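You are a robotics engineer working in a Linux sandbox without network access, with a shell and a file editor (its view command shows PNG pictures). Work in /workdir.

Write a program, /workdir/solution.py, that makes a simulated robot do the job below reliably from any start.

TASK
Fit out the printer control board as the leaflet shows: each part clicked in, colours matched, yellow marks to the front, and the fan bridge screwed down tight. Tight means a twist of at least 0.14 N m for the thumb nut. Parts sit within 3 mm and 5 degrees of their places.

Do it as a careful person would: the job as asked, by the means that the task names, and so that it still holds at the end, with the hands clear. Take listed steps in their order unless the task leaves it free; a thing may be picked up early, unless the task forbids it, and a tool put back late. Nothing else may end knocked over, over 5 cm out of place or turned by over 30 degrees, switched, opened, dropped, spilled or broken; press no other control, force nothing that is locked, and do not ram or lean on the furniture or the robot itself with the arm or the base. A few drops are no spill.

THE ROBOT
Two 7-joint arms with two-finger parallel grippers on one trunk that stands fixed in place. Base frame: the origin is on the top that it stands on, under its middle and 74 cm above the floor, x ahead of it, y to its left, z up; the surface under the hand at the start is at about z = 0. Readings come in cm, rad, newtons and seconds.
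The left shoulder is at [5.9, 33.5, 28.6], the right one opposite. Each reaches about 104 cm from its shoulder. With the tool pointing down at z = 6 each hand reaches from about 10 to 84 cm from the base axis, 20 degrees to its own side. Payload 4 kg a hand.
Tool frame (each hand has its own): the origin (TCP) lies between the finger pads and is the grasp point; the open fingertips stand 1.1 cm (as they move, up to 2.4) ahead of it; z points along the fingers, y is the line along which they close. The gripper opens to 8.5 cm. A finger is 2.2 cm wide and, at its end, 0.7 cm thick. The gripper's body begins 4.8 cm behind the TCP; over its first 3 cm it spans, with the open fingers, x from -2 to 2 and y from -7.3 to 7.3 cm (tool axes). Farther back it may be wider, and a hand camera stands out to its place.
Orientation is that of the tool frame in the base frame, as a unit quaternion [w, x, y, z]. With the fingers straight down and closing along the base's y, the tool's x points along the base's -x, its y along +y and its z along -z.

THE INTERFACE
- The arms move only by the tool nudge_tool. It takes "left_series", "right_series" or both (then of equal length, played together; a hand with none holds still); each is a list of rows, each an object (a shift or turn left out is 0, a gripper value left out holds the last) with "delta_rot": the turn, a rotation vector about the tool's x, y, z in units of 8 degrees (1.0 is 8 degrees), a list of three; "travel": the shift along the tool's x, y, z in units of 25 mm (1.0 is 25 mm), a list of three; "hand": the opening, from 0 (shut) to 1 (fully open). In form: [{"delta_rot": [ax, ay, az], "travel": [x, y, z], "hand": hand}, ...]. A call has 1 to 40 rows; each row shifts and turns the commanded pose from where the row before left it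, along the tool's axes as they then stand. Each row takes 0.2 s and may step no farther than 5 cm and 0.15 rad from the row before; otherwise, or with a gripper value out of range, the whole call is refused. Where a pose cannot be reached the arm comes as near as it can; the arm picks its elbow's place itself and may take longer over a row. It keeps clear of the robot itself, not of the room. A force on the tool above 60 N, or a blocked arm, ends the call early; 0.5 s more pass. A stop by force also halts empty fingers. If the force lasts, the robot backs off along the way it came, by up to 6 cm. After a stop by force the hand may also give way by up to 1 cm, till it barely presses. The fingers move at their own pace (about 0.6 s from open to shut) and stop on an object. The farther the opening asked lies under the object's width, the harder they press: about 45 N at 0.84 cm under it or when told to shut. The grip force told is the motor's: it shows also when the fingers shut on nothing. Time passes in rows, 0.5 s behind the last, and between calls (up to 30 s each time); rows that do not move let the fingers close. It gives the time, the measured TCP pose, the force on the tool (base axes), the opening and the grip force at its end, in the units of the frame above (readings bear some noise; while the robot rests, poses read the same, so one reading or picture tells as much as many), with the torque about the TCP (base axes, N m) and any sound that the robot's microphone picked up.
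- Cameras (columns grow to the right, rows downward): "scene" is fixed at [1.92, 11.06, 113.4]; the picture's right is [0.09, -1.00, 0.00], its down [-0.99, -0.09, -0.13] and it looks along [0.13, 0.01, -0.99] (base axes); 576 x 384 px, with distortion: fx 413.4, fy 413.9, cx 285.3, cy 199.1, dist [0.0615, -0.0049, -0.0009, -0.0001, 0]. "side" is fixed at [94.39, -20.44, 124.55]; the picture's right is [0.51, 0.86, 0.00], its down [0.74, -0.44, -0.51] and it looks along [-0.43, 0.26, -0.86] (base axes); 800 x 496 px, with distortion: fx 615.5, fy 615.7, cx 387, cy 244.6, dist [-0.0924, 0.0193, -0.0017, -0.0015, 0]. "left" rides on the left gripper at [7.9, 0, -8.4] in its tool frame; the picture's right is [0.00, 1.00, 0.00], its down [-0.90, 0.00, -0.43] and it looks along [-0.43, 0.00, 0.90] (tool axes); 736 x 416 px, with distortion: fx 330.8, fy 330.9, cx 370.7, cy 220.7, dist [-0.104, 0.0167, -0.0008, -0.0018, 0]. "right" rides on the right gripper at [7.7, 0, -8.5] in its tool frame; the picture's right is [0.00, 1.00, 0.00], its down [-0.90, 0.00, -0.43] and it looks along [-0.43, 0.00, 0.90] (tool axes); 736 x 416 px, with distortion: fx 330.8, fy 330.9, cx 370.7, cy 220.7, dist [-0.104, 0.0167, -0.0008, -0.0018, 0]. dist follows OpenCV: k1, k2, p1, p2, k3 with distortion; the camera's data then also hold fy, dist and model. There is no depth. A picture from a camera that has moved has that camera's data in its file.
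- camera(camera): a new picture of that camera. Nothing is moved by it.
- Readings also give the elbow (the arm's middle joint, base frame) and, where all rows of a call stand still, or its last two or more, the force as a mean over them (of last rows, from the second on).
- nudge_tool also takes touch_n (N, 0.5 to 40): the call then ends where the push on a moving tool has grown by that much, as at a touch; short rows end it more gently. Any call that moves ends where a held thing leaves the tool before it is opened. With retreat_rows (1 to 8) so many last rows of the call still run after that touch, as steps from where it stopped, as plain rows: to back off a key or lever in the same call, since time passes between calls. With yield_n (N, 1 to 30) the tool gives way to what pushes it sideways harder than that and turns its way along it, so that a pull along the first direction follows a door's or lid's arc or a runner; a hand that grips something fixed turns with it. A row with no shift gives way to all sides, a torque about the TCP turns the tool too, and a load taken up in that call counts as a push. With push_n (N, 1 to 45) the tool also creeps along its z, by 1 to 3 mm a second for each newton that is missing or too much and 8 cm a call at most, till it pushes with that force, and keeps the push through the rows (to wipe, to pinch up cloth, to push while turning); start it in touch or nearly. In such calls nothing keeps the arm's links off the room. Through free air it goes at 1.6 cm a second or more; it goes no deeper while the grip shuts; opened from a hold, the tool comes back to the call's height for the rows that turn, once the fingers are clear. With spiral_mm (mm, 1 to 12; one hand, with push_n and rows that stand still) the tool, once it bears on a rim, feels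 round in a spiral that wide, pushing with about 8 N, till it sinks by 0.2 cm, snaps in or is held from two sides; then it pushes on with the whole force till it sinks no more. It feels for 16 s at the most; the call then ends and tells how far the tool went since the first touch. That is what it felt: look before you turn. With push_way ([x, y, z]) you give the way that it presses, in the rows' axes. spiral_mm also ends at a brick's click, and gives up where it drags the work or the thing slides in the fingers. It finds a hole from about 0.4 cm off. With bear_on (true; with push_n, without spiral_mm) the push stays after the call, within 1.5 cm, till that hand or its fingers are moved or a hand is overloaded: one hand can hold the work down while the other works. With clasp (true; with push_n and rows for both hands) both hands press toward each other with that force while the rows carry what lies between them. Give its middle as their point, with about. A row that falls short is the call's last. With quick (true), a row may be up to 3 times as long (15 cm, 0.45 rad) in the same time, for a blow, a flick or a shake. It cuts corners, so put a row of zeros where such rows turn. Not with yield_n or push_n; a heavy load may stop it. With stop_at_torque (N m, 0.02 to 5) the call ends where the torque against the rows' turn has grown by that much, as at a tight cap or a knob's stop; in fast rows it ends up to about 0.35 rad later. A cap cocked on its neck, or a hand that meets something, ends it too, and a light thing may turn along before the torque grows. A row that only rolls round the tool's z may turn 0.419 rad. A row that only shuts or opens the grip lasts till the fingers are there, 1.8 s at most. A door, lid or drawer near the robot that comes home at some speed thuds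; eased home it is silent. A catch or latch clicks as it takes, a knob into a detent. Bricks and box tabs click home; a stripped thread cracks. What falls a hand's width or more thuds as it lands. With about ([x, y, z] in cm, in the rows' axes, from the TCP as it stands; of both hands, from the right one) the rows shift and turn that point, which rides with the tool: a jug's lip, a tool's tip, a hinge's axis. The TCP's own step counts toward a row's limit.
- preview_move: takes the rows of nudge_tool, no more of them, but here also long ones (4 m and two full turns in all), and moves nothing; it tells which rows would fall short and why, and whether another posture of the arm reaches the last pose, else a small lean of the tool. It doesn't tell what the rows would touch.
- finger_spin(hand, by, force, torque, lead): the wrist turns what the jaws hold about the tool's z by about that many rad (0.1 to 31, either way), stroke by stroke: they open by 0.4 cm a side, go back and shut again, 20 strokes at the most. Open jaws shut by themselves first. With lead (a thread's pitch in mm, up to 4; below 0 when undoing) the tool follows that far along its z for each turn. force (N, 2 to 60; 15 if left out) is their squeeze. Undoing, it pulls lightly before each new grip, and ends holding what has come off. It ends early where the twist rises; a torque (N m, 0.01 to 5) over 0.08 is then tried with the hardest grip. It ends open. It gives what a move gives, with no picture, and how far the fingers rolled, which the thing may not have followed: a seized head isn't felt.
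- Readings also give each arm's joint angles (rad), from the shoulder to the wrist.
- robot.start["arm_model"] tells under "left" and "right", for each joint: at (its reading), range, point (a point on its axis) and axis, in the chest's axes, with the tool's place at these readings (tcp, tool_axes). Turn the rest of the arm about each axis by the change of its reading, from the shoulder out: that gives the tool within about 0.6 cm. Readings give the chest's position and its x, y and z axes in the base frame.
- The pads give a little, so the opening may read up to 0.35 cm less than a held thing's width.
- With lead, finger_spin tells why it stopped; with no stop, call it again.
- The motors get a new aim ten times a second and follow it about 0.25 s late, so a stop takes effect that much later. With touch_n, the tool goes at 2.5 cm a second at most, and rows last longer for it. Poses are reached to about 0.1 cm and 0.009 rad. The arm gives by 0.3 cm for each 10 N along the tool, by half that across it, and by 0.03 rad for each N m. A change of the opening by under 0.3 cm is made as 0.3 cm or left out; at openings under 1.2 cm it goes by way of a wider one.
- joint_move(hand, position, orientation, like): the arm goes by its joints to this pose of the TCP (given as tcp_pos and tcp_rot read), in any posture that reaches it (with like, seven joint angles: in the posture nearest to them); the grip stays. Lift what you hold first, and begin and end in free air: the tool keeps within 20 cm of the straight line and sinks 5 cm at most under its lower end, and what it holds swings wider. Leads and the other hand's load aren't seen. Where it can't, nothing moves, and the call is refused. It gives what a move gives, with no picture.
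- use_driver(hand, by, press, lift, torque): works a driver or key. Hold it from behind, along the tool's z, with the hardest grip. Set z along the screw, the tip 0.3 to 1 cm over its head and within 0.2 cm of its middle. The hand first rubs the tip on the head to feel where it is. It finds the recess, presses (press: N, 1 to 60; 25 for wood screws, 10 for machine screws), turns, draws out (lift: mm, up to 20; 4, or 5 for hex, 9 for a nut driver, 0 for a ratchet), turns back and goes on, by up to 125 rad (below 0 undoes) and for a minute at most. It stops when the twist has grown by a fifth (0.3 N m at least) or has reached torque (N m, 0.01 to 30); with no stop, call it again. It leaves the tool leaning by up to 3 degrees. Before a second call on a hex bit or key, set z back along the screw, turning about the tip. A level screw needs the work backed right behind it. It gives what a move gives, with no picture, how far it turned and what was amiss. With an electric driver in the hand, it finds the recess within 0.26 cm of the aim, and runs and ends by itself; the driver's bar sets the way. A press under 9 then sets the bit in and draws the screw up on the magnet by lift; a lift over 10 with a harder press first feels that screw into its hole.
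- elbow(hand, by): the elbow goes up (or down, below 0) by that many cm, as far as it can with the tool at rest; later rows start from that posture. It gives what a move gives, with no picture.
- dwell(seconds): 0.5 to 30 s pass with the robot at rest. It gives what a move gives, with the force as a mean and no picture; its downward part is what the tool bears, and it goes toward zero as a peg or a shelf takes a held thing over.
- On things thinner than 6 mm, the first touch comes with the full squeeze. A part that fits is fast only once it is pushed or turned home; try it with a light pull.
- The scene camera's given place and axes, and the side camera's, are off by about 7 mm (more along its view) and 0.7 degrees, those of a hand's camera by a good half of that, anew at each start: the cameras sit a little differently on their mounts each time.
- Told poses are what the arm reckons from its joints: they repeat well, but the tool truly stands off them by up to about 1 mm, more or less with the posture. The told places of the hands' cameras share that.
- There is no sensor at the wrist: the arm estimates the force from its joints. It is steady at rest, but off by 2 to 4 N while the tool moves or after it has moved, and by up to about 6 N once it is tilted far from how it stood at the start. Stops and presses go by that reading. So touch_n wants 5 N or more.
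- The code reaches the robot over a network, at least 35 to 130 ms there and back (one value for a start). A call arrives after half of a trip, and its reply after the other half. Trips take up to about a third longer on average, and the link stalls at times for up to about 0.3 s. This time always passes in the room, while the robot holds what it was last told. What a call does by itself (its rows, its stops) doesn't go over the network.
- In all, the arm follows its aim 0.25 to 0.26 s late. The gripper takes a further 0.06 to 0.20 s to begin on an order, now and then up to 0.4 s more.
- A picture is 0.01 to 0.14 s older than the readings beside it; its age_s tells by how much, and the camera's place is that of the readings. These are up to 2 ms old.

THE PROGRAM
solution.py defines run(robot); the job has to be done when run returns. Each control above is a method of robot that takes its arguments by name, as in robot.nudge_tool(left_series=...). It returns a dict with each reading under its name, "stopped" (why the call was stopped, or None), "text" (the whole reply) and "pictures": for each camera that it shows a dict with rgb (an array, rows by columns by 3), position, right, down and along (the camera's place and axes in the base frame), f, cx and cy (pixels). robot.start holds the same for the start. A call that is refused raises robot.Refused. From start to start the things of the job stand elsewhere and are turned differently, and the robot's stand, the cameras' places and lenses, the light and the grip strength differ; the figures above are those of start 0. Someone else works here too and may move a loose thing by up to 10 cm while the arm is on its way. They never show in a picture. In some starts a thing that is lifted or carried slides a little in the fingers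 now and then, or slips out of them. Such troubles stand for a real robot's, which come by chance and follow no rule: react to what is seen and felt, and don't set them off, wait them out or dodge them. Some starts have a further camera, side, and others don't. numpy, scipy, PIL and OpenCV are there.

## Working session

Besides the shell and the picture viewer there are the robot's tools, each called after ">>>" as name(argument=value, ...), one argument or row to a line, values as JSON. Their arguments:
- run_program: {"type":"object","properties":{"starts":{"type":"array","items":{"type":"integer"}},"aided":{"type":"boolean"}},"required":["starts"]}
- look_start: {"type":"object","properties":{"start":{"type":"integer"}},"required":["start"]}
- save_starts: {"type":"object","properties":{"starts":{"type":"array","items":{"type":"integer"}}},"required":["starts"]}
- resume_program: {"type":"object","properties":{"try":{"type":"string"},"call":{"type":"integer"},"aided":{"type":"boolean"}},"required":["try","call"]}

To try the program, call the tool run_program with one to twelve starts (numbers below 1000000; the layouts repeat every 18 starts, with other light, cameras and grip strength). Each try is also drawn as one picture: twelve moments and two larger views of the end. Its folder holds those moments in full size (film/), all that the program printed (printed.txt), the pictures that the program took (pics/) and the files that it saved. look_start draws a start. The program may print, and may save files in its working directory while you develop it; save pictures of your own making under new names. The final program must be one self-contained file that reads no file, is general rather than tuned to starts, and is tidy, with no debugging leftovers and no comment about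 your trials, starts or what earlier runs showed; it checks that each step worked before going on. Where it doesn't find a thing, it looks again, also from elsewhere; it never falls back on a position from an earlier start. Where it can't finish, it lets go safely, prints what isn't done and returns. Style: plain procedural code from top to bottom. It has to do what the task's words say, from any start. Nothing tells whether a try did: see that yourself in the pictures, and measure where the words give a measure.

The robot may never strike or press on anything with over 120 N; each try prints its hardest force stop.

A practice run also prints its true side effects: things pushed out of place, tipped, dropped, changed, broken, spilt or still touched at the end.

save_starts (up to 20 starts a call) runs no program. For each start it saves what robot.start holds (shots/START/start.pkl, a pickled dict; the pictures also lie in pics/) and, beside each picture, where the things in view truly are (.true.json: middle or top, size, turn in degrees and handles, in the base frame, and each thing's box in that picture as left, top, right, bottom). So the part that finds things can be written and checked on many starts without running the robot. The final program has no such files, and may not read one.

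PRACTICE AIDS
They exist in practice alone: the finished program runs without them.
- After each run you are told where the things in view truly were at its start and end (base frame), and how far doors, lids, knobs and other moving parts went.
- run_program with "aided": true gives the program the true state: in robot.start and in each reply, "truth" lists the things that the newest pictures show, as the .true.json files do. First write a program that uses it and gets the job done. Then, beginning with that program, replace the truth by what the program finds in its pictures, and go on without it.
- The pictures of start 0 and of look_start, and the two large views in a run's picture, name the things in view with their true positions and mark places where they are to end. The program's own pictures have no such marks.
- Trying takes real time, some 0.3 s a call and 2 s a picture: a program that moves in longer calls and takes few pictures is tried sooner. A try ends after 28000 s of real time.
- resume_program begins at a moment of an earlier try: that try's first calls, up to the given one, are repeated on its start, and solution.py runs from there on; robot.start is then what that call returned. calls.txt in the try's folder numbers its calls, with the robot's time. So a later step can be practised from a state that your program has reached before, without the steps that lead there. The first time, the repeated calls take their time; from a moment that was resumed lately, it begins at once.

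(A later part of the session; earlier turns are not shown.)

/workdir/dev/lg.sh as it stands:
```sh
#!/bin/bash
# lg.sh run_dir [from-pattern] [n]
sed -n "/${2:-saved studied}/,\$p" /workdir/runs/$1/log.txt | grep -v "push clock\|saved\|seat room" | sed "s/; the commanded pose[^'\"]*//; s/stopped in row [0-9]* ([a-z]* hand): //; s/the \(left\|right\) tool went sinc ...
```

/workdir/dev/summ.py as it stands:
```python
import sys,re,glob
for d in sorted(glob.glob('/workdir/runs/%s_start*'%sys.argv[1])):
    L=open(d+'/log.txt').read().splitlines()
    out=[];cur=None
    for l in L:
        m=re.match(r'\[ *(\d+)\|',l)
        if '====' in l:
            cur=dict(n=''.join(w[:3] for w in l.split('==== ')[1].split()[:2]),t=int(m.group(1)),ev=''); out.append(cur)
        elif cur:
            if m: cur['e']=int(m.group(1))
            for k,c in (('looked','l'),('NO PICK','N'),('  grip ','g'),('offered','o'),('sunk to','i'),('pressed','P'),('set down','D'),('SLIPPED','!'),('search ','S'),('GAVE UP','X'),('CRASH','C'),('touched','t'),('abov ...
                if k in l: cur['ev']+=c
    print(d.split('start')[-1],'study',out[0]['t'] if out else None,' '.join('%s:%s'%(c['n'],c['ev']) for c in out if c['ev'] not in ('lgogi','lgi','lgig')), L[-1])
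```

>>> run_program(
  starts=[140,141,142,143,144,145,146,147,148,149,150,151],
)

```text
start 140: the program ran to its end; ended at 1803 s after 863 calls; force stops 0; side effects: none; picture: runs/026_start140/film.png
truly, at the start (base frame, cm): orange spacer middle [8.6, 20.2, 1.7], turned 6.0 degrees; orange spacer middle [-2.4, -18.6, 1.7], turned -42.0 degrees; fan bridge middle [20.7, -12.2, 2.1], turned -135.0 degrees; purple stepper driver middle [59.6, 29.2, 0.7], turned -125.0 degrees; red stepper driver middle [50.7, 21.1, 0.7], turned -40.0 degrees; blue stepper driver middle [51.2, 56.2, 0.7], turned 61.0 degrees; white stepper driver middle [43.9, 47.0, 0.7], turned 46.0 degrees; processor module middle [52.7, 32.2, 0.7], turned 52.0 degrees; black relay middle [34.8, 29.9, 0.8], turned 1.0 degrees; red fuse middle [19.6, -2.3, 0.8], turned 16.0 degrees; blue fuse middle [33.4, -22.7, 0.2], turned -10.0 degrees; green terminal block middle [10.5, 2.8, 1.0], turned 133.0 degrees; orange terminal block middle [25.9, -25.2, 0.7], turned -106.0 degrees; thumb nut middle [-1.0, -9.8, 0.7], turned 125.0 degrees; thumb nut middle [14.1, 7.0, 1.0], turned 35.0 degrees; leaflet middle [53.1, -3.4, 13.3], turned -142.0 degrees
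truly, at the end (base frame, cm): orange spacer middle [44.0, 17.1, 3.3], turned -39.0 degrees; orange spacer middle [31.1, 4.0, 3.3], turned -41.0 degrees; fan bridge middle [37.6, 10.6, 5.7], turned -135.0 degrees; purple stepper driver middle [41.6, 14.6, 3.0], turned -135.0 degrees; red stepper driver middle [38.9, 11.9, 3.0], turned -135.0 degrees; blue stepper driver middle [36.2, 9.2, 3.0], turned -135.0 degrees; white stepper driver middle [33.5, 6.5, 3.0], turned -135.0 degrees; processor module middle [34.3, 15.7, 2.4], turned -135.0 degrees; black relay middle [32.2, 11.7, 2.9], turned -135.0 degrees; red fuse middle [39.4, 18.9, 2.7], turned 45.0 degrees; blue fuse middle [36.8, 21.4, 2.7], turned 45.0 degrees; green terminal block middle [29.1, 14.2, 2.9], turned -135.0 degrees; orange terminal block middle [25.9, 11.1, 2.9], turned -135.0 degrees; thumb nut middle [31.0, 4.0, 6.0], turned 141.0 degrees; thumb nut middle [44.0, 17.1, 6.0], turned 177.0 degrees; laminator plug middle [57.5, -69.8, 33.0], turned 135.0 degrees
undone []

start 141: the program ran to its end; ended at 1529 s after 764 calls; force stops 0; side effects: none; picture: runs/026_start141/film.png
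truly, at the start (base frame, cm): orange spacer middle [17.6, -35.4, 1.7], turned 10.0 degrees; orange spacer middle [40.0, -30.6, 1.7], turned -178.0 degrees; fan bridge middle [59.1, -29.7, 1.0], turned -166.0 degrees; purple stepper driver middle [15.5, 23.9, 0.7], turned -42.0 degrees; red stepper driver middle [45.3, 10.4, 0.7], turned 23.0 degrees; blue stepper driver middle [21.5, 26.0, 0.7], turned -13.0 degrees; white stepper driver middle [37.0, 34.8, 0.7], turned -109.0 degrees; processor module middle [40.5, 26.3, 0.7], turned 75.0 degrees; black relay middle [15.8, 6.7, 0.8], turned 170.0 degrees; red fuse middle [39.8, -41.1, 0.2], turned -125.0 degrees; blue fuse middle [25.1, -10.5, 0.2], turned -49.0 degrees; green terminal block middle [31.6, -30.6, 1.3], turned -45.0 degrees; orange terminal block middle [32.5, -50.8, 0.7], turned -92.0 degrees; thumb nut middle [40.0, -22.8, 0.7], turned -3.0 degrees; thumb nut middle [41.3, -55.4, 0.7], turned -37.0 degrees; leaflet middle [59.3, 1.2, 13.3], turned -92.0 degrees
truly, at the end (base frame, cm): orange spacer middle [39.1, 3.2, 3.3], turned 10.0 degrees; fan bridge middle [39.1, -6.0, 5.7], turned -90.0 degrees; purple stepper driver middle [39.1, -0.3, 3.0], turned -90.0 degrees; red stepper driver middle [39.1, -4.1, 3.0], turned -90.0 degrees; blue stepper driver middle [39.1, -7.9, 3.0], turned -90.0 degrees; white stepper driver middle [39.1, -11.7, 3.0], turned -90.0 degrees; processor module middle [33.2, -4.6, 2.4], turned -90.0 degrees; black relay middle [34.5, -9.0, 2.9], turned -90.0 degrees; red fuse middle [34.5, 1.2, 2.7], turned 90.0 degrees; blue fuse middle [30.9, 1.2, 2.7], turned 90.0 degrees; green terminal block middle [30.5, -9.4, 2.9], turned -90.0 degrees; orange terminal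 block middle [30.5, -13.8, 2.9], turned -90.0 degrees; thumb nut middle [39.1, -15.2, 6.0], turned -30.0 degrees; thumb nut middle [39.1, 3.2, 6.0], turned 31.0 degrees; leaflet middle [59.3, 1.2, 13.3], turned -92.0 degrees; white parts holder middle [29.9, -30.8, 0.9], turned -88.0 degrees
undone []

start 142: the program ran to its end; ended at 1787 s after 833 calls; force stops 0; side effects: none; picture: runs/026_start142/film.png
truly, at the start (base frame, cm): orange spacer middle [41.2, 19.3, 1.7], turned 33.0 degrees; orange spacer middle [24.6, -4.7, 2.3], turned 93.0 degrees; fan bridge middle [49.3, -9.1, 2.1], turned -62.0 degrees; purple stepper driver middle [32.2, 52.3, 0.7], turned -52.0 degrees; red stepper driver middle [30.0, 36.2, 0.7], turned 12.0 degrees; blue stepper driver middle [18.6, 35.0, 0.7], turned -38.0 degrees; white stepper driver middle [16.5, 16.4, 0.7], turned -145.0 degrees; processor module middle [14.4, 25.5, 0.7], turned 4.0 degrees; black relay middle [15.2, 44.5, 0.8], turned -154.0 degrees; red fuse middle [38.8, 7.9, 0.2], turned 74.0 degrees; blue fuse middle [10.2, 12.1, 0.2], turned 143.0 degrees; green terminal block middle [20.0, -13.3, 0.7], turned -3.0 degrees; orange terminal block middle [27.3, -8.9, 1.3], turned -88.0 degrees; thumb nut middle [28.4, -18.2, 1.3], turned 91.0 degrees; thumb nut middle [25.8, 3.6, 0.7], turned -140.0 degrees; bridge rest middle [48.4, -5.4, 0.7], turned -68.0 degrees
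truly, at the end (base frame, cm): orange spacer middle [34.1, 28.2, 3.3], turned 28.0 degrees; orange spacer middle [34.1, 9.8, 3.3], turned 141.0 degrees; fan bridge middle [34.1, 19.0, 5.7], turned -90.0 degrees; purple stepper driver middle [34.1, 24.7, 3.0], turned -90.0 degrees; red stepper driver middle [34.1, 20.9, 3.0], turned -90.0 degrees; blue stepper driver middle [34.1, 17.1, 3.0], turned -90.0 degrees; white stepper driver middle [34.1, 13.3, 3.0], turned -90.0 degrees; processor module middle [28.2, 20.4, 2.4], turned -90.0 degrees; black relay middle [29.5, 16.0, 2.9], turned -89.0 degrees; red fuse middle [29.5, 26.2, 2.7], turned 90.0 degrees; blue fuse middle [25.9, 26.2, 2.7], turned 90.0 degrees; green terminal block middle [25.5, 15.6, 2.9], turned -90.0 degrees; orange terminal block middle [25.5, 11.2, 2.9], turned -90.0 degrees; thumb nut middle [34.1, 28.2, 6.0], turned -67.0 degrees; thumb nut middle [34.1, 9.8, 6.0], turned 6.0 degrees; leaflet middle [56.0, 27.4, 13.3], turned -92.0 degrees
undone []

start 143: the program ran to its end; ended at 1855 s after 878 calls; force stops 0; side effects: none; picture: runs/026_start143/film.png
truly, at the start (base frame, cm): orange spacer middle [36.5, 22.5, 1.7], turned -9.0 degrees; orange spacer middle [39.4, -3.0, 1.7], turned 25.0 degrees; fan bridge middle [37.7, -11.2, 1.1], turned -175.0 degrees; purple stepper driver middle [41.0, 41.8, 0.7], turned -101.0 degrees; red stepper driver middle [5.4, 19.1, 0.7], turned 72.0 degrees; blue stepper driver middle [31.9, 51.9, 0.7], turned 122.0 degrees; white stepper driver middle [12.4, 64.3, 0.7], turned -80.0 degrees; processor module middle [22.8, 37.9, 0.7], turned 64.0 degrees; black relay middle [14.8, 26.9, 0.8], turned -107.0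 degrees; red fuse middle [9.8, -1.6, 0.2], turned -108.0 degrees; blue fuse middle [14.9, -11.3, 0.2], turned 61.0 degrees; green terminal block middle [10.3, 15.0, 0.7], turned 108.0 degrees; orange terminal block middle [10.9, -8.9, 0.7], turned -86.0 degrees; thumb nut middle [14.8, 11.1, 0.7], turned -83.0 degrees; thumb nut middle [38.0, -19.7, 0.7], turned 53.0 degrees; leaflet middle [52.1, 16.6, 13.3], turned -89.0 degrees
truly, at the end (base frame, cm): orange spacer middle [29.1, 9.8, 3.3], turned -10.0 degrees; orange spacer middle [29.1, 28.2, 3.3], turned 23.0 degrees; fan bridge middle [29.1, 19.1, 5.7], turned -90.0 degrees; purple stepper driver middle [29.1, 24.7, 3.0], turned -90.0 degrees; red stepper driver middle [29.1, 20.9, 3.0], turned -90.0 degrees; blue stepper driver middle [29.1, 17.1, 3.0], turned -90.0 degrees; white stepper driver middle [29.1, 13.3, 3.0], turned -90.0 degrees; processor module middle [23.2, 20.4, 2.4], turned -90.0 degrees; black relay middle [24.5, 16.0, 2.9], turned -90.0 degrees; red fuse middle [24.5, 26.2, 2.7], turned 90.0 degrees; blue fuse middle [20.9, 26.2, 2.7], turned -90.0 degrees; green terminal block middle [20.5, 15.6, 2.9], turned -90.0 degrees; orange terminal block middle [20.5, 11.2, 2.9], turned -91.0 degrees; thumb nut middle [29.1, 28.2, 6.0], turned -152.0 degrees; thumb nut middle [29.1, 9.8, 6.0], turned 75.0 degrees; leaflet middle [52.1, 16.6, 13.3], turned -89.0 degrees
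undone []

start 144: the program ran to its end; ended at 1674 s after 828 calls; force stops 0; side effects: none; picture: runs/026_start144/film.png
truly, at the start (base frame, cm): orange spacer middle [9.9, -9.0, 1.7], turned -46.0 degrees; orange spacer middle [35.5, -29.7, 1.7], turned -54.0 degrees; fan bridge middle [51.7, -19.7, 1.0], turned -174.0 degrees; purple stepper driver middle [28.7, 39.9, 0.7], turned -85.0 degrees; red stepper driver middle [22.5, 31.4, 0.7], turned 31.0 degrees; blue stepper driver middle [23.6, 53.4, 0.7], turned 174.0 degrees; white stepper driver middle [42.2, 58.7, 0.7], turned 171.0 degrees; processor module middle [43.0, 34.4, 0.7], turned 71.0 degrees; black relay middle [19.3, 37.4, 0.8], turned 89.0 degrees; red fuse middle [41.2, -5.7, 0.2], turned -112.0 degrees; blue fuse middle [24.1, 10.4, 0.2], turned -107.0 degrees; green terminal block middle [20.1, -7.3, 0.7], turned -75.0 degrees; orange terminal block middle [21.4, 4.9, 0.7], turned 142.0 degrees; thumb nut middle [28.1, -19.1, 1.3], turned -165.0 degrees; thumb nut middle [12.1, -16.1, 0.7], turned 65.0 degrees; leaflet middle [58.5, 14.9, 13.3], turned -89.0 degrees
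truly, at the end (base frame, cm): orange spacer middle [39.1, 4.8, 3.3], turned 12.0 degrees; orange spacer middle [39.1, 23.2, 3.3], turned 36.0 degrees; fan bridge middle [39.0, 13.9, 5.7], turned -90.0 degrees; purple stepper driver middle [39.1, 19.7, 3.0], turned -90.0 degrees; red stepper driver middle [39.1, 15.9, 3.0], turned -90.0 degrees; blue stepper driver middle [39.1, 12.1, 3.0], turned -90.0 degrees; white stepper driver middle [39.1, 8.3, 3.0], turned -90.0 degrees; processor module middle [33.2, 15.4, 2.4], turned -90.0 degrees; black relay middle [34.5, 11.0, 2.9], turned -90.0 degrees; red fuse middle [34.5, 21.2, 2.8], turned 91.0 degrees; blue fuse middle [30.9, 21.2, 2.7], turned 90.0 degrees; green terminal block middle [30.5, 10.6, 2.9], turned -90.0 degrees; orange terminal block middle [30.5, 6.2, 2.9], turned -90.0 degrees; thumb nut middle [39.1, 4.8, 6.0], turned 177.0 degrees; thumb nut middle [39.1, 23.2, 6.0], turned 135.0 degrees; leaflet middle [58.5, 14.9, 13.3], turned -89.0 degrees
undone []

start 145: the program ran to its end; ended at 2837 s after 1517 calls; force stops 2, the hardest at 65 N; side effects: cb purple driver on the floor; cb red driver on the floor; picture: runs/026_start145/film.png
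truly, at the start (base frame, cm): orange spacer middle [44.8, -7.9, 1.7], turned -157.0 degrees; orange spacer middle [9.1, 6.8, 1.7], turned 77.0 degrees; fan bridge middle [34.6, -12.0, 2.1], turned -72.0 degrees; purple stepper driver middle [17.3, 33.9, 0.7], turned 122.0 degrees; red stepper driver middle [18.8, 50.7, 0.7], turned -106.0 degrees; blue stepper driver middle [9.3, 26.3, 0.7], turned 9.0 degrees; white stepper driver middle [25.2, 43.2, 0.7], turned 51.0 degrees; processor module middle [18.2, 39.4, 0.7], turned 166.0 degrees; black relay middle [10.9, 43.8, 0.8], turned -69.0 degrees; red fuse middle [7.9, 19.7, 0.2], turned -27.0 degrees; blue fuse middle [32.7, 1.5, 0.2], turned 127.0 degrees; green terminal block middle [1.7, -10.8, 0.7], turned -144.0 degrees; orange terminal block middle [11.4, -16.0, 0.7], turned -21.0 degrees; thumb nut middle [15.5, 24.8, 0.7], turned -176.0 degrees; thumb nut middle [37.8, 13.5, 0.7], turned -145.0 degrees; leaflet middle [51.9, 24.4, 13.3], turned -88.0 degrees
truly, at the end (base frame, cm): orange spacer middle [29.1, 9.8, 3.3], turned -112.0 degrees; fan bridge middle [29.1, 18.9, 5.7], turned -90.0 degrees; purple stepper driver middle [19.3, -13.6, -73.2], turned 163.0 degrees; red stepper driver middle [92.1, 112.0, -73.3], turned -157.0 degrees; blue stepper driver middle [29.1, 17.1, 3.0], turned -90.0 degrees; white stepper driver middle [29.1, 13.3, 3.0], turned -90.0 degrees; processor module middle [23.2, 20.4, 2.4], turned -90.0 degrees; black relay middle [24.5, 16.0, 2.9], turned -90.0 degrees; red fuse middle [24.5, 26.2, 2.7], turned -91.0 degrees; blue fuse middle [20.9, 26.2, 2.7], turned 90.0 degrees; green terminal block middle [20.5, 15.6, 2.9], turned -90.0 degrees; orange terminal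 block middle [20.5, 11.2, 2.9], turned -90.0 degrees; thumb nut middle [29.1, 28.2, 6.0], turned 36.0 degrees; thumb nut middle [29.1, 9.8, 6.0], turned -171.0 degrees; bridge rest middle [34.6, -12.0, 0.7], turned -72.0 degrees; leaflet middle [51.9, 24.4, 13.3], turned -88.0 degrees
undone ['purple stepper driver', 'red stepper driver']

start 146: the program ran to its end; ended at 1943 s after 951 calls; force stops 0; side effects: none; picture: runs/026_start146/film.png
truly, at the start (base frame, cm): orange spacer middle [37.9, -24.3, 1.7], turned -50.0 degrees; orange spacer middle [14.2, 4.3, 1.7], turned -60.0 degrees; fan bridge middle [43.3, -14.0, 2.1], turned -90.0 degrees; purple stepper driver middle [25.0, 39.3, 0.7], turned 156.0 degrees; red stepper driver middle [21.3, 62.8, 0.7], turned 81.0 degrees; blue stepper driver middle [21.3, 25.8, 0.7], turned -153.0 degrees; white stepper driver middle [26.1, 31.3, 0.7], turned 20.0 degrees; processor module middle [45.7, 12.1, 0.7], turned 114.0 degrees; black relay middle [20.6, 6.1, 0.8], turned 157.0 degrees; red fuse middle [37.8, -18.1, 0.5], turned -86.0 degrees; blue fuse middle [22.7, 21.5, 0.2], turned 34.0 degrees; green terminal block middle [44.2, -1.2, 0.7], turned 90.0 degrees; orange terminal block middle [53.4, -14.3, 0.7], turned 147.0 degrees; thumb nut middle [18.7, -24.1, 0.7], turned 130.0 degrees; thumb nut middle [16.1, -5.4, 0.7], turned 65.0 degrees; bridge rest middle [43.3, -14.0, 0.7], turned -90.0 degrees
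truly, at the end (base frame, cm): orange spacer middle [39.1, 23.2, 3.3], turned 41.0 degrees; orange spacer middle [39.1, 4.8, 3.3], turned -155.0 degrees; fan bridge middle [39.2, 14.1, 5.7], turned -90.0 degrees; purple stepper driver middle [39.1, 19.7, 3.0], turned -90.0 degrees; red stepper driver middle [39.1, 15.9, 3.0], turned -90.0 degrees; blue stepper driver middle [39.1, 12.1, 3.0], turned -90.0 degrees; white stepper driver middle [39.1, 8.3, 3.0], turned -90.0 degrees; processor module middle [33.2, 15.4, 2.4], turned -90.0 degrees; black relay middle [34.5, 11.0, 2.9], turned -90.0 degrees; red fuse middle [34.5, 21.2, 2.7], turned 89.0 degrees; blue fuse middle [30.9, 21.2, 2.7], turned 90.0 degrees; green terminal block middle [30.5, 10.6, 2.9], turned -90.0 degrees; orange terminal block middle [30.5, 6.2, 2.9], turned 90.0 degrees; thumb nut middle [39.1, 23.2, 6.0], turned 171.0 degrees; thumb nut middle [39.1, 4.8, 6.0], turned 75.0 degrees; leaflet middle [62.3, 11.9, 13.3], turned -90.0 degrees
undone []

start 147: the program ran to its end; ended at 3370 s after 1884 calls; force stops 0; side effects: none; picture: runs/026_start147/film.png
truly, at the start (base frame, cm): orange spacer middle [31.8, -41.1, 2.3], turned -57.0 degrees; orange spacer middle [39.7, -21.8, 1.7], turned -37.0 degrees; fan bridge middle [49.0, -39.3, 1.0], turned 152.0 degrees; purple stepper driver middle [52.2, 20.4, 0.7], turned -5.0 degrees; red stepper driver middle [14.7, 35.0, 0.7], turned -9.0 degrees; blue stepper driver middle [33.4, 16.2, 0.7], turned -177.0 degrees; white stepper driver middle [30.0, 30.2, 0.7], turned -70.0 degrees; processor module middle [29.1, 22.0, 0.7], turned -73.0 degrees; black relay middle [11.6, 14.9, 0.8], turned 148.0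 degrees; red fuse middle [21.2, -12.7, 0.2], turned 131.0 degrees; blue fuse middle [22.8, -16.1, 0.2], turned -48.0 degrees; green terminal block middle [44.7, -7.7, 0.7], turned 112.0 degrees; orange terminal block middle [43.7, -20.4, 0.7], turned 95.0 degrees; thumb nut middle [24.9, -7.7, 0.7], turned 99.0 degrees; thumb nut middle [43.4, -2.3, 0.8], turned -110.0 degrees; bridge rest middle [43.6, -36.5, 0.7], turned -106.0 degrees
truly, at the end (base frame, cm): orange spacer middle [39.1, -15.2, 3.3], turned -13.0 degrees; orange spacer middle [39.1, 3.2, 3.3], turned -81.0 degrees; fan bridge middle [39.1, -6.0, 5.7], turned 90.0 degrees; purple stepper driver middle [39.1, -0.3, 3.0], turned -90.0 degrees; red stepper driver middle [39.1, -4.1, 3.0], turned -90.0 degrees; blue stepper driver middle [39.1, -7.9, 3.0], turned -90.0 degrees; white stepper driver middle [39.1, -11.7, 3.0], turned -90.0 degrees; processor module middle [33.2, -4.6, 2.4], turned -90.0 degrees; black relay middle [34.5, -9.0, 2.9], turned -90.0 degrees; red fuse middle [36.8, 1.2, 1.8], turned 86.0 degrees; blue fuse middle [44.0, 22.0, 0.2], turned -134.0 degrees; green terminal block middle [30.5, -9.4, 2.9], turned -90.0 degrees; orange terminal block middle [30.5, -13.8, 2.9], turned -90.0 degrees; thumb nut middle [38.8, -26.0, 1.0], turned 97.0 degrees; thumb nut middle [39.1, -15.2, 6.0], turned 14.0 degrees; bridge rest middle [43.6, -36.5, 0.7], turned -106.0 degrees
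undone ['red fuse', 'blue fuse', 'left thumb nut']

start 148: the program ran to its end; ended at 1741 s after 834 calls; force stops 0; side effects: none; picture: runs/026_start148/film.png
truly, at the start (base frame, cm): orange spacer middle [41.0, -23.0, 1.7], turned -71.0 degrees; orange spacer middle [26.8, -9.9, 2.3], turned 105.0 degrees; fan bridge middle [40.3, -6.6, 2.1], turned -80.0 degrees; purple stepper driver middle [14.5, 28.9, 0.7], turned -88.0 degrees; red stepper driver middle [19.3, 46.5, 0.7], turned 111.0 degrees; blue stepper driver middle [25.6, 31.9, 0.7], turned -141.0 degrees; white stepper driver middle [15.8, 17.9, 0.7], turned -81.0 degrees; processor module middle [22.3, 38.6, 0.7], turned -124.0 degrees; black relay middle [40.7, 25.7, 0.8], turned 39.0 degrees; red fuse middle [18.9, 13.9, 0.2], turned 100.0 degrees; blue fuse middle [43.2, 9.1, 0.2], turned -8.0 degrees; green terminal block middle [42.2, 16.4, 0.7], turned -125.0 degrees; orange terminal block middle [31.3, -1.7, 1.3], turned 23.0 degrees; thumb nut middle [15.1, -21.7, 0.7], turned -16.0 degrees; thumb nut middle [14.8, -3.2, 0.7], turned -80.0 degrees; leaflet middle [56.3, 10.4, 13.3], turned -88.0 degrees
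truly, at the end (base frame, cm): orange spacer middle [34.1, 28.2, 3.3], turned 22.0 degrees; orange spacer middle [34.1, 9.8, 3.3], turned 106.0 degrees; fan bridge middle [34.1, 18.9, 5.7], turned -90.0 degrees; purple stepper driver middle [34.1, 24.7, 3.0], turned -90.0 degrees; red stepper driver middle [34.1, 20.9, 3.0], turned -90.0 degrees; blue stepper driver middle [34.1, 17.1, 3.0], turned -90.0 degrees; white stepper driver middle [34.1, 13.3, 3.0], turned -90.0 degrees; processor module middle [28.2, 20.4, 2.4], turned -90.0 degrees; black relay middle [29.5, 16.0, 2.9], turned -90.0 degrees; red fuse middle [29.5, 26.2, 2.7], turned -90.0 degrees; blue fuse middle [25.9, 26.2, 2.7], turned 90.0 degrees; green terminal block middle [25.5, 15.6, 2.9], turned -90.0 degrees; orange terminal block middle [25.5, 11.2, 2.9], turned -90.0 degrees; thumb nut middle [34.1, 9.8, 6.0], turned -1.0 degrees; thumb nut middle [34.1, 28.2, 6.0], turned 81.0 degrees; leaflet middle [56.3, 10.4, 13.3], turned -88.0 degrees
undone []

start 149: the program ran to its end; ended at 1709 s after 844 calls; force stops 0; side effects: none; picture: runs/026_start149/film.png
truly, at the start (base frame, cm): orange spacer middle [28.1, -36.4, 1.7], turned -147.0 degrees; orange spacer middle [41.2, -41.5, 1.7], turned -133.0 degrees; fan bridge middle [49.7, -34.9, 1.6], turned 178.0 degrees; purple stepper driver middle [42.4, 24.3, 0.7], turned -143.0 degrees; red stepper driver middle [26.4, 26.1, 0.7], turned 19.0 degrees; blue stepper driver middle [17.0, 15.6, 0.7], turned 131.0 degrees; white stepper driver middle [46.2, 3.6, 0.7], turned -141.0 degrees; processor module middle [44.7, 30.6, 0.7], turned -79.0 degrees; black relay middle [15.2, 44.3, 0.8], turned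 -98.0 degrees; red fuse middle [47.5, -12.3, 0.2], turned -125.0 degrees; blue fuse middle [43.3, 13.0, 0.6], turned -90.0 degrees; green terminal block middle [32.8, -28.1, 1.3], turned 142.0 degrees; orange terminal block middle [24.6, 3.8, 0.7], turned 138.0 degrees; thumb nut middle [24.0, -37.9, 0.7], turned -179.0 degrees; thumb nut middle [20.2, -4.5, 0.7], turned 14.0 degrees; leaflet middle [60.1, 2.6, 13.3], turned -89.0 degrees
truly, at the end (base frame, cm): orange spacer middle [39.1, -5.2, 3.3], turned -103.0 degrees; orange spacer middle [39.1, 13.2, 3.3], turned -88.0 degrees; fan bridge middle [39.1, 4.0, 5.7], turned -90.0 degrees; purple stepper driver middle [39.1, 9.7, 3.0], turned -89.0 degrees; red stepper driver middle [39.1, 5.9, 3.0], turned -90.0 degrees; blue stepper driver middle [39.1, 2.1, 3.0], turned -90.0 degrees; white stepper driver middle [39.1, -1.7, 3.0], turned -90.0 degrees; processor module middle [33.1, 5.4, 2.4], turned -90.0 degrees; black relay middle [34.5, 1.0, 2.9], turned -90.0 degrees; red fuse middle [34.5, 11.2, 2.7], turned -91.0 degrees; blue fuse middle [30.9, 11.2, 2.7], turned 91.0 degrees; green terminal block middle [30.5, 0.6, 2.9], turned -90.0 degrees; orange terminal block middle [30.5, -3.8, 2.9], turned -90.0 degrees; thumb nut middle [39.1, -5.2, 6.0], turned 160.0 degrees; thumb nut middle [39.1, 13.2, 6.0], turned -51.0 degrees; leaflet middle [60.1, 2.6, 13.3], turned -89.0 degrees
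undone []

start 150: the program ran to its end; ended at 1707 s after 833 calls; force stops 0; side effects: none; picture: runs/026_start150/film.png
truly, at the start (base frame, cm): orange spacer middle [19.9, -11.0, 1.7], turned -157.0 degrees; orange spacer middle [14.7, -29.4, 1.7], turned -127.0 degrees; fan bridge middle [49.0, -21.2, 0.7], turned -143.0 degrees; purple stepper driver middle [14.5, 18.9, 0.7], turned 115.0 degrees; red stepper driver middle [50.6, 38.4, 0.7], turned -37.0 degrees; blue stepper driver middle [28.0, 36.2, 0.7], turned 138.0 degrees; white stepper driver middle [26.7, 19.3, 0.7], turned 6.0 degrees; processor module middle [38.5, 31.8, 0.7], turned 75.0 degrees; black relay middle [27.4, 30.5, 0.8], turned -85.0 degrees; red fuse middle [17.3, 8.9, 0.2], turned 168.0 degrees; blue fuse middle [34.4, -27.7, 0.2], turned 16.0 degrees; green terminal block middle [42.7, -2.0, 0.7], turned -136.0 degrees; orange terminal block middle [12.0, -3.2, 0.7], turned -128.0 degrees; thumb nut middle [33.9, 1.7, 1.2], turned 80.0 degrees; thumb nut middle [45.2, 12.5, 0.7], turned 162.0 degrees; bridge rest middle [42.7, -13.6, 0.7], turned -92.0 degrees
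truly, at the end (base frame, cm): orange spacer middle [39.1, 23.2, 3.3], turned -112.0 degrees; orange spacer middle [39.1, 4.8, 3.3], turned -144.0 degrees; fan bridge middle [39.1, 13.9, 5.7], turned -90.0 degrees; purple stepper driver middle [39.1, 19.7, 3.0], turned -90.0 degrees; red stepper driver middle [39.1, 15.9, 3.0], turned -90.0 degrees; blue stepper driver middle [39.1, 12.1, 3.0], turned -90.0 degrees; white stepper driver middle [39.1, 8.3, 3.0], turned -90.0 degrees; processor module middle [33.2, 15.4, 2.4], turned -90.0 degrees; black relay middle [34.5, 11.0, 2.9], turned -90.0 degrees; red fuse middle [34.5, 21.2, 2.7], turned -91.0 degrees; blue fuse middle [30.9, 21.2, 2.7], turned 90.0 degrees; green terminal block middle [30.5, 10.6, 2.9], turned -90.0 degrees; orange terminal block middle [30.5, 6.2, 2.9], turned -90.0 degrees; thumb nut middle [39.1, 23.2, 6.0], turned 43.0 degrees; thumb nut middle [39.1, 4.8, 6.0], turned 136.0 degrees; leaflet middle [59.1, 12.6, 13.3], turned -91.0 degrees
undone []

start 151: the program ran to its end; ended at 1714 s after 835 calls; force stops 0; side effects: none; picture: runs/026_start151/film.png
truly, at the start (base frame, cm): orange spacer middle [44.4, -12.3, 1.7], turned 93.0 degrees; orange spacer middle [49.1, -19.0, 1.7], turned -167.0 degrees; fan bridge middle [46.3, -32.9, 1.7], turned -93.0 degrees; purple stepper driver middle [35.7, 26.7, 0.7], turned 116.0 degrees; red stepper driver middle [41.4, 29.3, 0.7], turned -54.0 degrees; blue stepper driver middle [40.9, 35.3, 0.7], turned -173.0 degrees; white stepper driver middle [17.3, 19.0, 0.7], turned -113.0 degrees; processor module middle [17.7, 28.3, 0.7], turned 10.0 degrees; black relay middle [28.3, 37.7, 0.8], turned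 126.0 degrees; red fuse middle [25.7, 9.4, 0.2], turned -39.0 degrees; blue fuse middle [20.9, -8.5, 0.2], turned -100.0 degrees; green terminal block middle [39.3, -12.5, 0.7], turned 63.0 degrees; orange terminal block middle [36.2, -28.8, 1.3], turned 135.0 degrees; thumb nut middle [13.8, -18.3, 0.7], turned 169.0 degrees; thumb nut middle [20.2, -4.1, 0.7], turned -86.0 degrees; bridge rest middle [42.7, -23.7, 0.7], turned -89.0 degrees
truly, at the end (base frame, cm): orange spacer middle [39.1, -5.2, 3.3], turned 96.0 degrees; orange spacer middle [39.1, 13.2, 3.3], turned -121.0 degrees; fan bridge middle [39.1, 4.0, 5.7], turned -90.0 degrees; purple stepper driver middle [39.1, 9.7, 3.0], turned -90.0 degrees; red stepper driver middle [39.1, 5.9, 3.0], turned -90.0 degrees; blue stepper driver middle [39.1, 2.1, 3.0], turned -90.0 degrees; white stepper driver middle [39.1, -1.7, 3.0], turned -90.0 degrees; processor module middle [33.2, 5.4, 2.4], turned -90.0 degrees; black relay middle [34.5, 1.0, 2.9], turned -90.0 degrees; red fuse middle [34.5, 11.2, 2.7], turned -91.0 degrees; blue fuse middle [30.9, 11.2, 2.7], turned 90.0 degrees; green terminal block middle [30.5, 0.6, 2.9], turned -90.0 degrees; orange terminal block middle [30.5, -3.8, 2.9], turned -90.0 degrees; thumb nut middle [39.1, 13.2, 6.0], turned 76.0 degrees; thumb nut middle [39.1, -5.2, 6.0], turned -176.0 degrees; white parts holder middle [32.2, -25.6, 0.9], turned -97.0 degrees
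undone []
```

```bash
cd /workdir/dev; python3 summ.py 026 | cut -c1-520; W=200 ./lg.sh 026_start146 "==== orange terminal" 30
```

```text
140 study 88 purste:llSlgogiP redste:lgogiP bluste:lgogiP whiste:lgogiP rel:lgoogiP promod:lgiP redfus:lgogiP blufus:lgogiP orater:rlgoogiP greter:lgDlgogiP rigspa:lgii lefthu:lgogig rigthu:rlgig [1803|3087] cpu 338.78
141 study 73 purste:lgogiP redste:lgogiP bluste:lgogiP whiste:lgogiP rel:lgogiP promod:lgiP redfus:lgogiP blufus:lgogiP orater:lgoogiP greter:lgogiP [1529|2645] cpu 279.31
142 study 86 purste:lgogiP redste:lgogiP bluste:rlgogiP whiste:lgogiP rel:lgDlgiP promod:rlgiP redfus:lgDlgogiP blufus:lgDlgogiP orater:lgogiP greter:lgDlgogiP [1787|3162] cpu 322.56
143 study 88 purste:lgogiP redste:lgrrrrrDlgogiP bluste:lgogiP whiste:lgogiP rel:lgoogiP promod:lgiP redfus:lgDlgogiP blufus:lgogiP orater:lgoogiP greter:lgDlgogiP [1855|3080] cpu 348.36
144 study 86 purste:lgogiP redste:lgogiP bluste:lgogiP whiste:lgogiP rel:lgog!SlgogiP promod:lgiP redfus:lgogiP blufus:lgogiP orater:lgoogiP greter:lgogiP rigspa:lgii [1674|2960] cpu 314.41
145 study 88 purste:rlg!SSSlSSSX redste:llSlg!SlNlSlSSSlNlX bluste:lNrlgrrogiP whiste:lgogiP rel:lgDlg!SlgiP promod:lgDlgiP redfus:rlgDlgogiP blufus:lgDlgogiP orater:lgogiP greter:rlgogiP lefthu:lgDlgig [2836|4508] cpu 500.26
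146 study 75 purste:lgogiP redste:lgogiP bluste:rlgogiPlgiPlgiPlgiP whiste:lgogiP rel:lgogiP promod:lgiiP redfus:lgDlgogiP blufus:lgogiP orater:lgogiP greter:lgDlgogiP [1943|3273] cpu 344.86
147 study 83 purste:lgogiP redste:lgDlgogiP bluste:lgogiP whiste:lgogiP rel:lgogiP promod:lgiP redfus:lgog!SSlNlNlNlNlNlNlNlNlNlNlNlNlNlNlNlNlNlNlNlNlNlNlNlNllglNlNlNlNlNX blufus:lgDlgDlgDlgDlgDlgDlgDlgDlgDlgDlgDlgDlgDlgDlgDlgDlgDlgDX orater:lgoogiP greter:lgogiP rigspa:rrrlSrrlSrrlSrlgi lefthu:lgDlgDlgDlgDlgDlgDlgDlgDlgDlgDlg!SllSlSlgDlgDlgDlSlgXD [3370|5588] cpu 1031.30
148 study 83 purste:rlgDlgogiP redste:lgogiP bluste:lgogiP whiste:lgogiP rel:lgogiP promod:lgDlgiP redfus:lgogiP blufus:lgogiP orater:lgDlgogiP greter:lgogiP [1741|3195] cpu 320.15
149 study 76 purste:lgogiP redste:lgogiP bluste:lgogiP whiste:lgogiP rel:lgDlgogiP promod:lgiP redfus:lgogiP blufus:lgDlgogiP orater:lgoogiP greter:lgoogiP rigthu:lgDlgig [1709|3033] cpu 314.04
150 study 82 purste:lgogiP redste:llSlgogiP bluste:lgogiP whiste:lgogiP rel:lgogiP promod:lgiP redfus:lgogiP blufus:lgogiP orater:lgoogiP greter:lgoogiP lefspa:rlgi rigspa:rlgogi lefthu:rlgig [1707|3113] cpu 317.46
151 study 74 purste:lgogiP redste:lgogiP bluste:lgogiPlgiP whiste:lgogiP rel:lgDlgiP promod:rlgiP redfus:lgDlgogiP blufus:rlgogiP orater:lgogiP greter:lgogiP [1714|2982] cpu 315.66
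[1070] ==== orange terminal block
[1076] looked right 2 [ 53.47 -14.35 0.7 ] tilt 90.00 colours 3.21 edges 0.62
[1076] pick plan right value 6.72 hold 0.61 bite 0.84 direct 0.00 pass 2.66 w 1.33 2.43 lean 0.00 jaw [-1. -0. -0.] way [ 0. 1. -0.] 8
[1084] before grip [0.03 0. 0. ] 3.02 0.48
[1091] grip right 1.32 for 1.33
[1094] in hand [-0.12 0. 0. ] [ 0. 0.03 -0. ] colours 1.93 edges 0.63 [3.58 3.33]
[1094] hand-over plan bite [0.91 0.91 0.91] w [1.51 1.51 1.4 ] [6.29 5.69 5.69] 25 [ 51.98 -18.2 5.95] tip z [0. 0. 0.46] jaw [-1. -0. 0.]
[1107] offered [ 0.26 0.11 -0.09] [ 0.1 -0.92 -0.49] colours 0.78 edges 0.47 [2.18 1.49 1.61 1.97 1.51]
[1115] grip left 1.55 for 1.51
[1118] in hand [-0.09 -0.02 -0. ] [-0.05 0.07 -0.04] colours 1.36 edges 0.27 [2.47 1.69]
[1140] board seen [ 0.01 -0.04 0.01] [-0. -0. 0.04] 0.48
[1145] push 8 {} sank 0.30 [-1.2 0. 8.5]
[1145] gauge -0.08 at [ 5.7 -2.9 0.81]
[1151] push 7 {} sank 0.86 [0.4 0.2 1.1]
[1153] push 13 {} sank 0.14 [-0.3 3. 12.7]
[1155] reply {'heard': 'snap'}
[1155] push 19 {} sank 0.11 [-1.7 4.6 20.4]
[1155] sunk to [-0.03 0.08 -0.01] of 0.81 clicks 1
[1162] reply {'stopped': "the force on the tool changed by as much as was asked's line, as far along as the tool got"}
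[1164] push 20 {} sank 0.02 [-1.9 3.3 20.3]
[1164] pressed [-0.01 0.03 -0.01] [-1.9 3.3 20.3] 1
[1166] ==== green terminal block
[1171] looked left 2 [44.2 -1.31 0.7 ] tilt 90.00 colours 2.44 edges 0.68
[1171] pick plan left value 4.38 hold 1.06 bite 0.83 direct 0.00 pass -0.00 w 2.22 3.32 lean 0.00 jaw [0. 0. 1.] way [0. 1. 0.] 8
[1180] before grip [ 0.04 -0.05 0. ] 3.66 0.67
[1186] grip left 2.21 for 2.22
[1188] in hand [ 0.03 -0.01 0. ] [-0.08 0.18 0.12] colours 2.45 edges 0.70 [4.2 3.29]
[1188] hand-over plan bite [] w [] [] 0
[1195] set down [23.22 0.98 0.68]
[1202] looked left 2 [23.31 1.01 0.7 ] tilt 90.00 colours 3.34 edges 0.70
```

```bash
cd /workdir/dev; W=210 ./lg.sh 026_start145 "calibrate" 130
```

```text
[ 88] calibrate 13 13 8 [-0.05 0.12 -0.23 0. 0.01 -0. 0.16 0.01 0.66 0. 0. 0. 0.09 -0.05 0. 0. -0. 0.02] [0.13 0.09 0.06 0.07 0.09 0.04 0.04 0.08 0.05 0.1 0.08 0.37 0.09] [0.4, 0.4, 0.3, 0.7, 0.8, 0.5, 0.5, 0.8
[ 88] level fits [([42.0, 24.0], 0.69), ([42.0, 24.0], 0.69), ([42.0, 23.0], 0.59), ([16.0, -20.0], 0.16), ([16.0, -20.0], 0.16), ([16.0, -21.0], 0.16)]
[ 88] leaflet 0.69 [42.41 24.12 0. ]
[ 88] level fits [([21.0, -9.0], 0.45), ([45.0, 38.0], 0.02), ([45.0, 11.0], 0.04), ([21.0, -9.0], 0.58), ([44.0, 38.0], 0.01), ([46.0, 10.0], 0.02)]
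[ 88] holder 0.58 [21.42 -9. -0. ]
[ 88] level fits [([35.0, -13.0], 0.02), ([35.0, -12.0], 0.12), ([34.0, -11.0], 0.09)]
[ 88] rest True 0.12 [ 34.64 -11.91 0. ]
[ 88] bridge 3.25 0.71 [ 34.68 -11.95 1.36]
[ 88] candidate processor module 11.46 [18.31 39.42 0.65] 
[ 88] candidate green terminal block 10.35 [ 1.81 -10.85 0.7 ] 
[ 88] candidate relay 9.87 [11.04 43.77 0.79] 
[ 88] candidate orange terminal block 8.17 [ 11.45 -16.04 0.7 ] 
[ 88] candidate white stepper driver 8.15 [25.33 43.11 0.71] 
[ 88] candidate purple stepper driver 8.07 [17.39 33.91 0.71] 
[ 88] candidate relay 7.94 [ 66.87 -38.99 1.78] spare
[ 88] candidate left thumb nut 7.35 [15.66 24.79 0.65] 
[ 88] candidate red stepper driver 7.30 [18.85 50.62 0.71] 
[ 88] candidate left spacer 7.14 [9.22 6.77 1.71] 
[ 88] candidate red fuse 6.65 [ 8.02 19.68 0.21] 
[ 88] candidate blue stepper driver 6.36 [ 9.43 26.28 0.71] 
[ 88] candidate left spacer 6.08 [44.9 -7.99 1.71] 
[ 88] candidate blue fuse 5.87 [32.88 1.57 0.21] 
[ 88] candidate left thumb nut 4.61 [37.81 13.4 0.65] 
[ 88] candidate relay 1.96 [66.3 48.48 1.48] spare
[ 88] candidate processor module 1.59 [64.75 48.08 0.89] spare
[ 88] clutter [[23, 71, 27, 77, 7], [30, 71, 36, 77, 8], [23, 80, 27, 85, 7], [30, 80, 36, 83, 7]]
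[ 88] ==== purple stepper driver
[ 125] no route right True [ 4. -1.09]
[ 127] looked right 2 [17.32 33.89 0.71] tilt 103.09 colours 2.58 edges 0.82
[ 127] pick plan right value 4.69 hold 0.39 bite 0.65 direct -0.00 pass 2.50 w 2.04 3.14 lean 27.00 jaw [-0. -1. -0.] way [-0.77 0. 0.64] 5
[ 137] before grip [ 0. -0.01 -0. ] 2.03 0.89
[ 142] grip right 2.04 for 2.04
[ 144] in hand [-0.13 0. -0. ] [ 0.02 0.07 -0.02] colours 0.97 edges 0.67 [2.68 1.81]
[ 144] hand-over plan bite [0.79 0.67 0.67] w [1.2 0.92 0.92] [5.84 5.39 5.39] 25 [ 48.81 -11.97 11.97] tip z [0. 0.25 0.89] jaw [ 0. -1. 0.]
[ 154] reply {'stopped': 'the held thing left the tool', 'heard': 'thud'}
[ 154] SLIPPED Slipped()
[ 154] search purple stepper driver [54.58 -9.24 0. ]
[ 261] search purple stepper driver [54.58 -9.24 0. ]
[ 366] search purple stepper driver [54.58 -9.24 0. ]
[ 411] candidate purple stepper driver 1.60 [ 65.72 -19.28 1.25] 
[ 420] looked right 2 [ 66.78 -19.03 0.84] tilt 117.82 colours -1.72 edges 0.41
[ 420] search purple stepper driver [ 65.72 -19.28 1.25]
[ 530] search purple stepper driver [ 65.72 -19.28 1.25]
[ 633] search purple stepper driver [ 65.72 -19.28 1.25]
[ 735] GAVE UP purple stepper driver
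[ 735] ==== red stepper driver
[ 743] looked left 2 [18.87 50.66 0.71] tilt 103.09 colours 3.13 edges 0.69
[ 743] pick plan left value 5.80 hold 0.41 bite 0.96 direct -0.00 pass 2.51 w 2.04 3.14 lean 13.00 jaw [-0. -1. -0.] way [-0.9 0. 0.44] 4
[ 756] before grip [ 0.16 -0.12 0. ] -3.08 0.01
[ 761] looked left 2 [17.67 47.06 2.09] tilt 94.21 colours -1.48 edges 0.02
[ 761] search red stepper driver [18.87 50.66 0.71]
[ 767] candidate red stepper driver 3.61 [25.84 56.8 0.71] 
[ 773] looked left 2 [26.36 56.87 0.71] tilt 103.09 colours 2.36 edges 0.82
[ 773] pick plan left value 6.60 hold 0.54 bite 1.45 direct 0.00 pass 2.55 w 2.04 3.14 lean 0.00 jaw [-0. -1. -0.] way [-0.97 0. 0.23] 7
[ 781] before grip [-0.05 -0.03 0. ] 2.06 0.89
[ 786] grip left 2.04 for 2.04
[ 788] in hand [-0.14 0.01 -0. ] [ 0.02 0.1 -0.05] colours 1.91 edges 0.70 [3.66 2.93]
[ 788] hand-over plan bite [0.79 0.79 0.79] w [1.2 0.92 0.92] [6.08 5.53 5.53] 25 [ 50.89 -15.52 6.49] tip z [0. 0.25 0.89] jaw [ 0. -1. 0.]
[ 793] reply {'stopped': 'the held thing left the tool', 'heard': 'thud'}
[ 793] SLIPPED Slipped()
[ 793] search red stepper driver [47.13 62.1 0. ]
[ 840] candidate red stepper driver 2.10 [27.54 20.32 0.71] 
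[ 850] looked left 2 [27.22 21.3 0.63] tilt 7.14 colours 0.59 edges 0.94
[ 850] NO PICK
[ 850] shove plan 150 [(5.8, 'left', [0.4, 20.0], True), (5.5, 'right', [0.4, 20.0], True)]
[ 880] push 6 {} sank 0.42 [0. 1.3 0.6]
[ 883] reply {'stopped': 'the force on the tool passed its limit at 60 N (the readings are from after the stop)', 'stops so far': '1, the hardest at 60 N'}
[ 883] shoved to [27.32 26.19 0.63] True
[ 885] reply {'stops so far': '1, the hardest at 60 N'}
[ 888] reply {'stops so far': '1, the hardest at 60 N'}
[ 890] reply {'stops so far': '1, the hardest at 60 N'}
[ 890] looked left 2 [27.65 25.64 0.57] tilt 95.25 colours 0.01 edges 0.00
[ 890] search red stepper driver [27.32 26.19 0.63]
[ 894] reply {'stops so far': '1, the hardest at 60 N'}
[ 897] reply {'stops so far': '1, the hardest at 60 N'}
[ 897] candidate purple stepper driver 1.80 [27.26 25.02 0.92] 
[ 897] candidate red stepper driver 1.58 [24.74 28.79 0.83] 
[ 903] reply {'stops so far': '1, the hardest at 60 N'}
[ 905] reply {'stops so far': '1, the hardest at 60 N'}
[ 905] looked left 2 [24.61 28. 1.14] tilt 85.78 colours 0.18 edges 0.73
[ 905] search red stepper driver [24.74 28.79 0.83]
[ 910] reply {'stops so far': '1, the hardest at 60 N'}
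[ 912] reply {'stops so far': '1, the hardest at 60 N'}
[ 916] reply {'stops so far': '1, the hardest at 60 N'}
[ 918] reply {'stops so far': '1, the hardest at 60 N'}
[ 925] reply {'stops so far': '1, the hardest at 60 N'}
[ 931] reply {'stops so far': '1, the hardest at 60 N'}
[ 933] reply {'stops so far': '1, the hardest at 60 N'}
[ 936] reply {'stops so far': '1, the hardest at 60 N'}
[ 942] reply {'stops so far': '1, the hardest at 60 N'}
[ 948] reply {'stops so far': '1, the hardest at 60 N'}
[ 951] reply {'stops so far': '1, the hardest at 60 N'}
[ 953] reply {'stops so far': '1, the hardest at 60 N'}
[ 963] reply {'stops so far': '1, the hardest at 60 N'}
[ 966] reply {'stops so far': '1, the hardest at 60 N'}
[ 972] reply {'stops so far': '1, the hardest at 60 N'}
[ 975] reply {'stops so far': '1, the hardest at 60 N'}
[ 978] reply {'stops so far': '1, the hardest at 60 N'}
[ 985] reply {'stops so far': '1, the hardest at 60 N'}
[ 991] reply {'stops so far': '1, the hardest at 60 N'}
[ 994] reply {'stops so far': '1, the hardest at 60 N'}
[1000] reply {'stops so far': '1, the hardest at 60 N'}
[1003] reply {'stops so far': '1, the hardest at 60 N'}
[1006] reply {'stops so far': '1, the hardest at 60 N'}
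[1012] reply {'stops so far': '1, the hardest at 60 N'}
[1012] search red stepper driver [24.74 28.79 0.83]
[1021] reply {'stops so far': '1, the hardest at 60 N'}
[1023] reply {'stops so far': '1, the hardest at 60 N'}
[1028] reply {'stops so far': '1, the hardest at 60 N'}
[1031] reply {'stops so far': '1, the hardest at 60 N'}
[1037] reply {'stops so far': '1, the hardest at 60 N'}
[1043] reply {'stops so far': '1, the hardest at 60 N'}
[1045] reply {'stops so far': '1, the hardest at 60 N'}
[1048] reply {'stops so far': '1, the hardest at 60 N'}
[1050] reply {'stops so far': '1, the hardest at 60 N'}
[1057] reply {'stops so far': '1, the hardest at 60 N'}
[1060] reply {'stops so far': '1, the hardest at 60 N'}
[1063] reply {'stops so far': '1, the hardest at 60 N'}
[1072] reply {'stops so far': '1, the hardest at 60 N'}
[1075] reply {'stops so far': '1, the hardest at 60 N'}
[1081] reply {'stops so far': '1, the hardest at 60 N'}
[1084] reply {'stops so far': '1, the hardest at 60 N'}
[1088] reply {'stops so far': '1, the hardest at 60 N'}
[1094] reply {'stops so far': '1, the hardest at 60 N'}
[1100] reply {'stops so far': '1, the hardest at 60 N'}
[1103] reply {'stops so far': '1, the hardest at 60 N'}
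[1109] reply {'stops so far': '1, the hardest at 60 N'}
[1112] reply {'stops so far': '1, the hardest at 60 N'}
[1115] reply {'stops so far': '1, the hardest at 60 N'}
[1122] reply {'stops so far': '1, the hardest at 60 N'}
```

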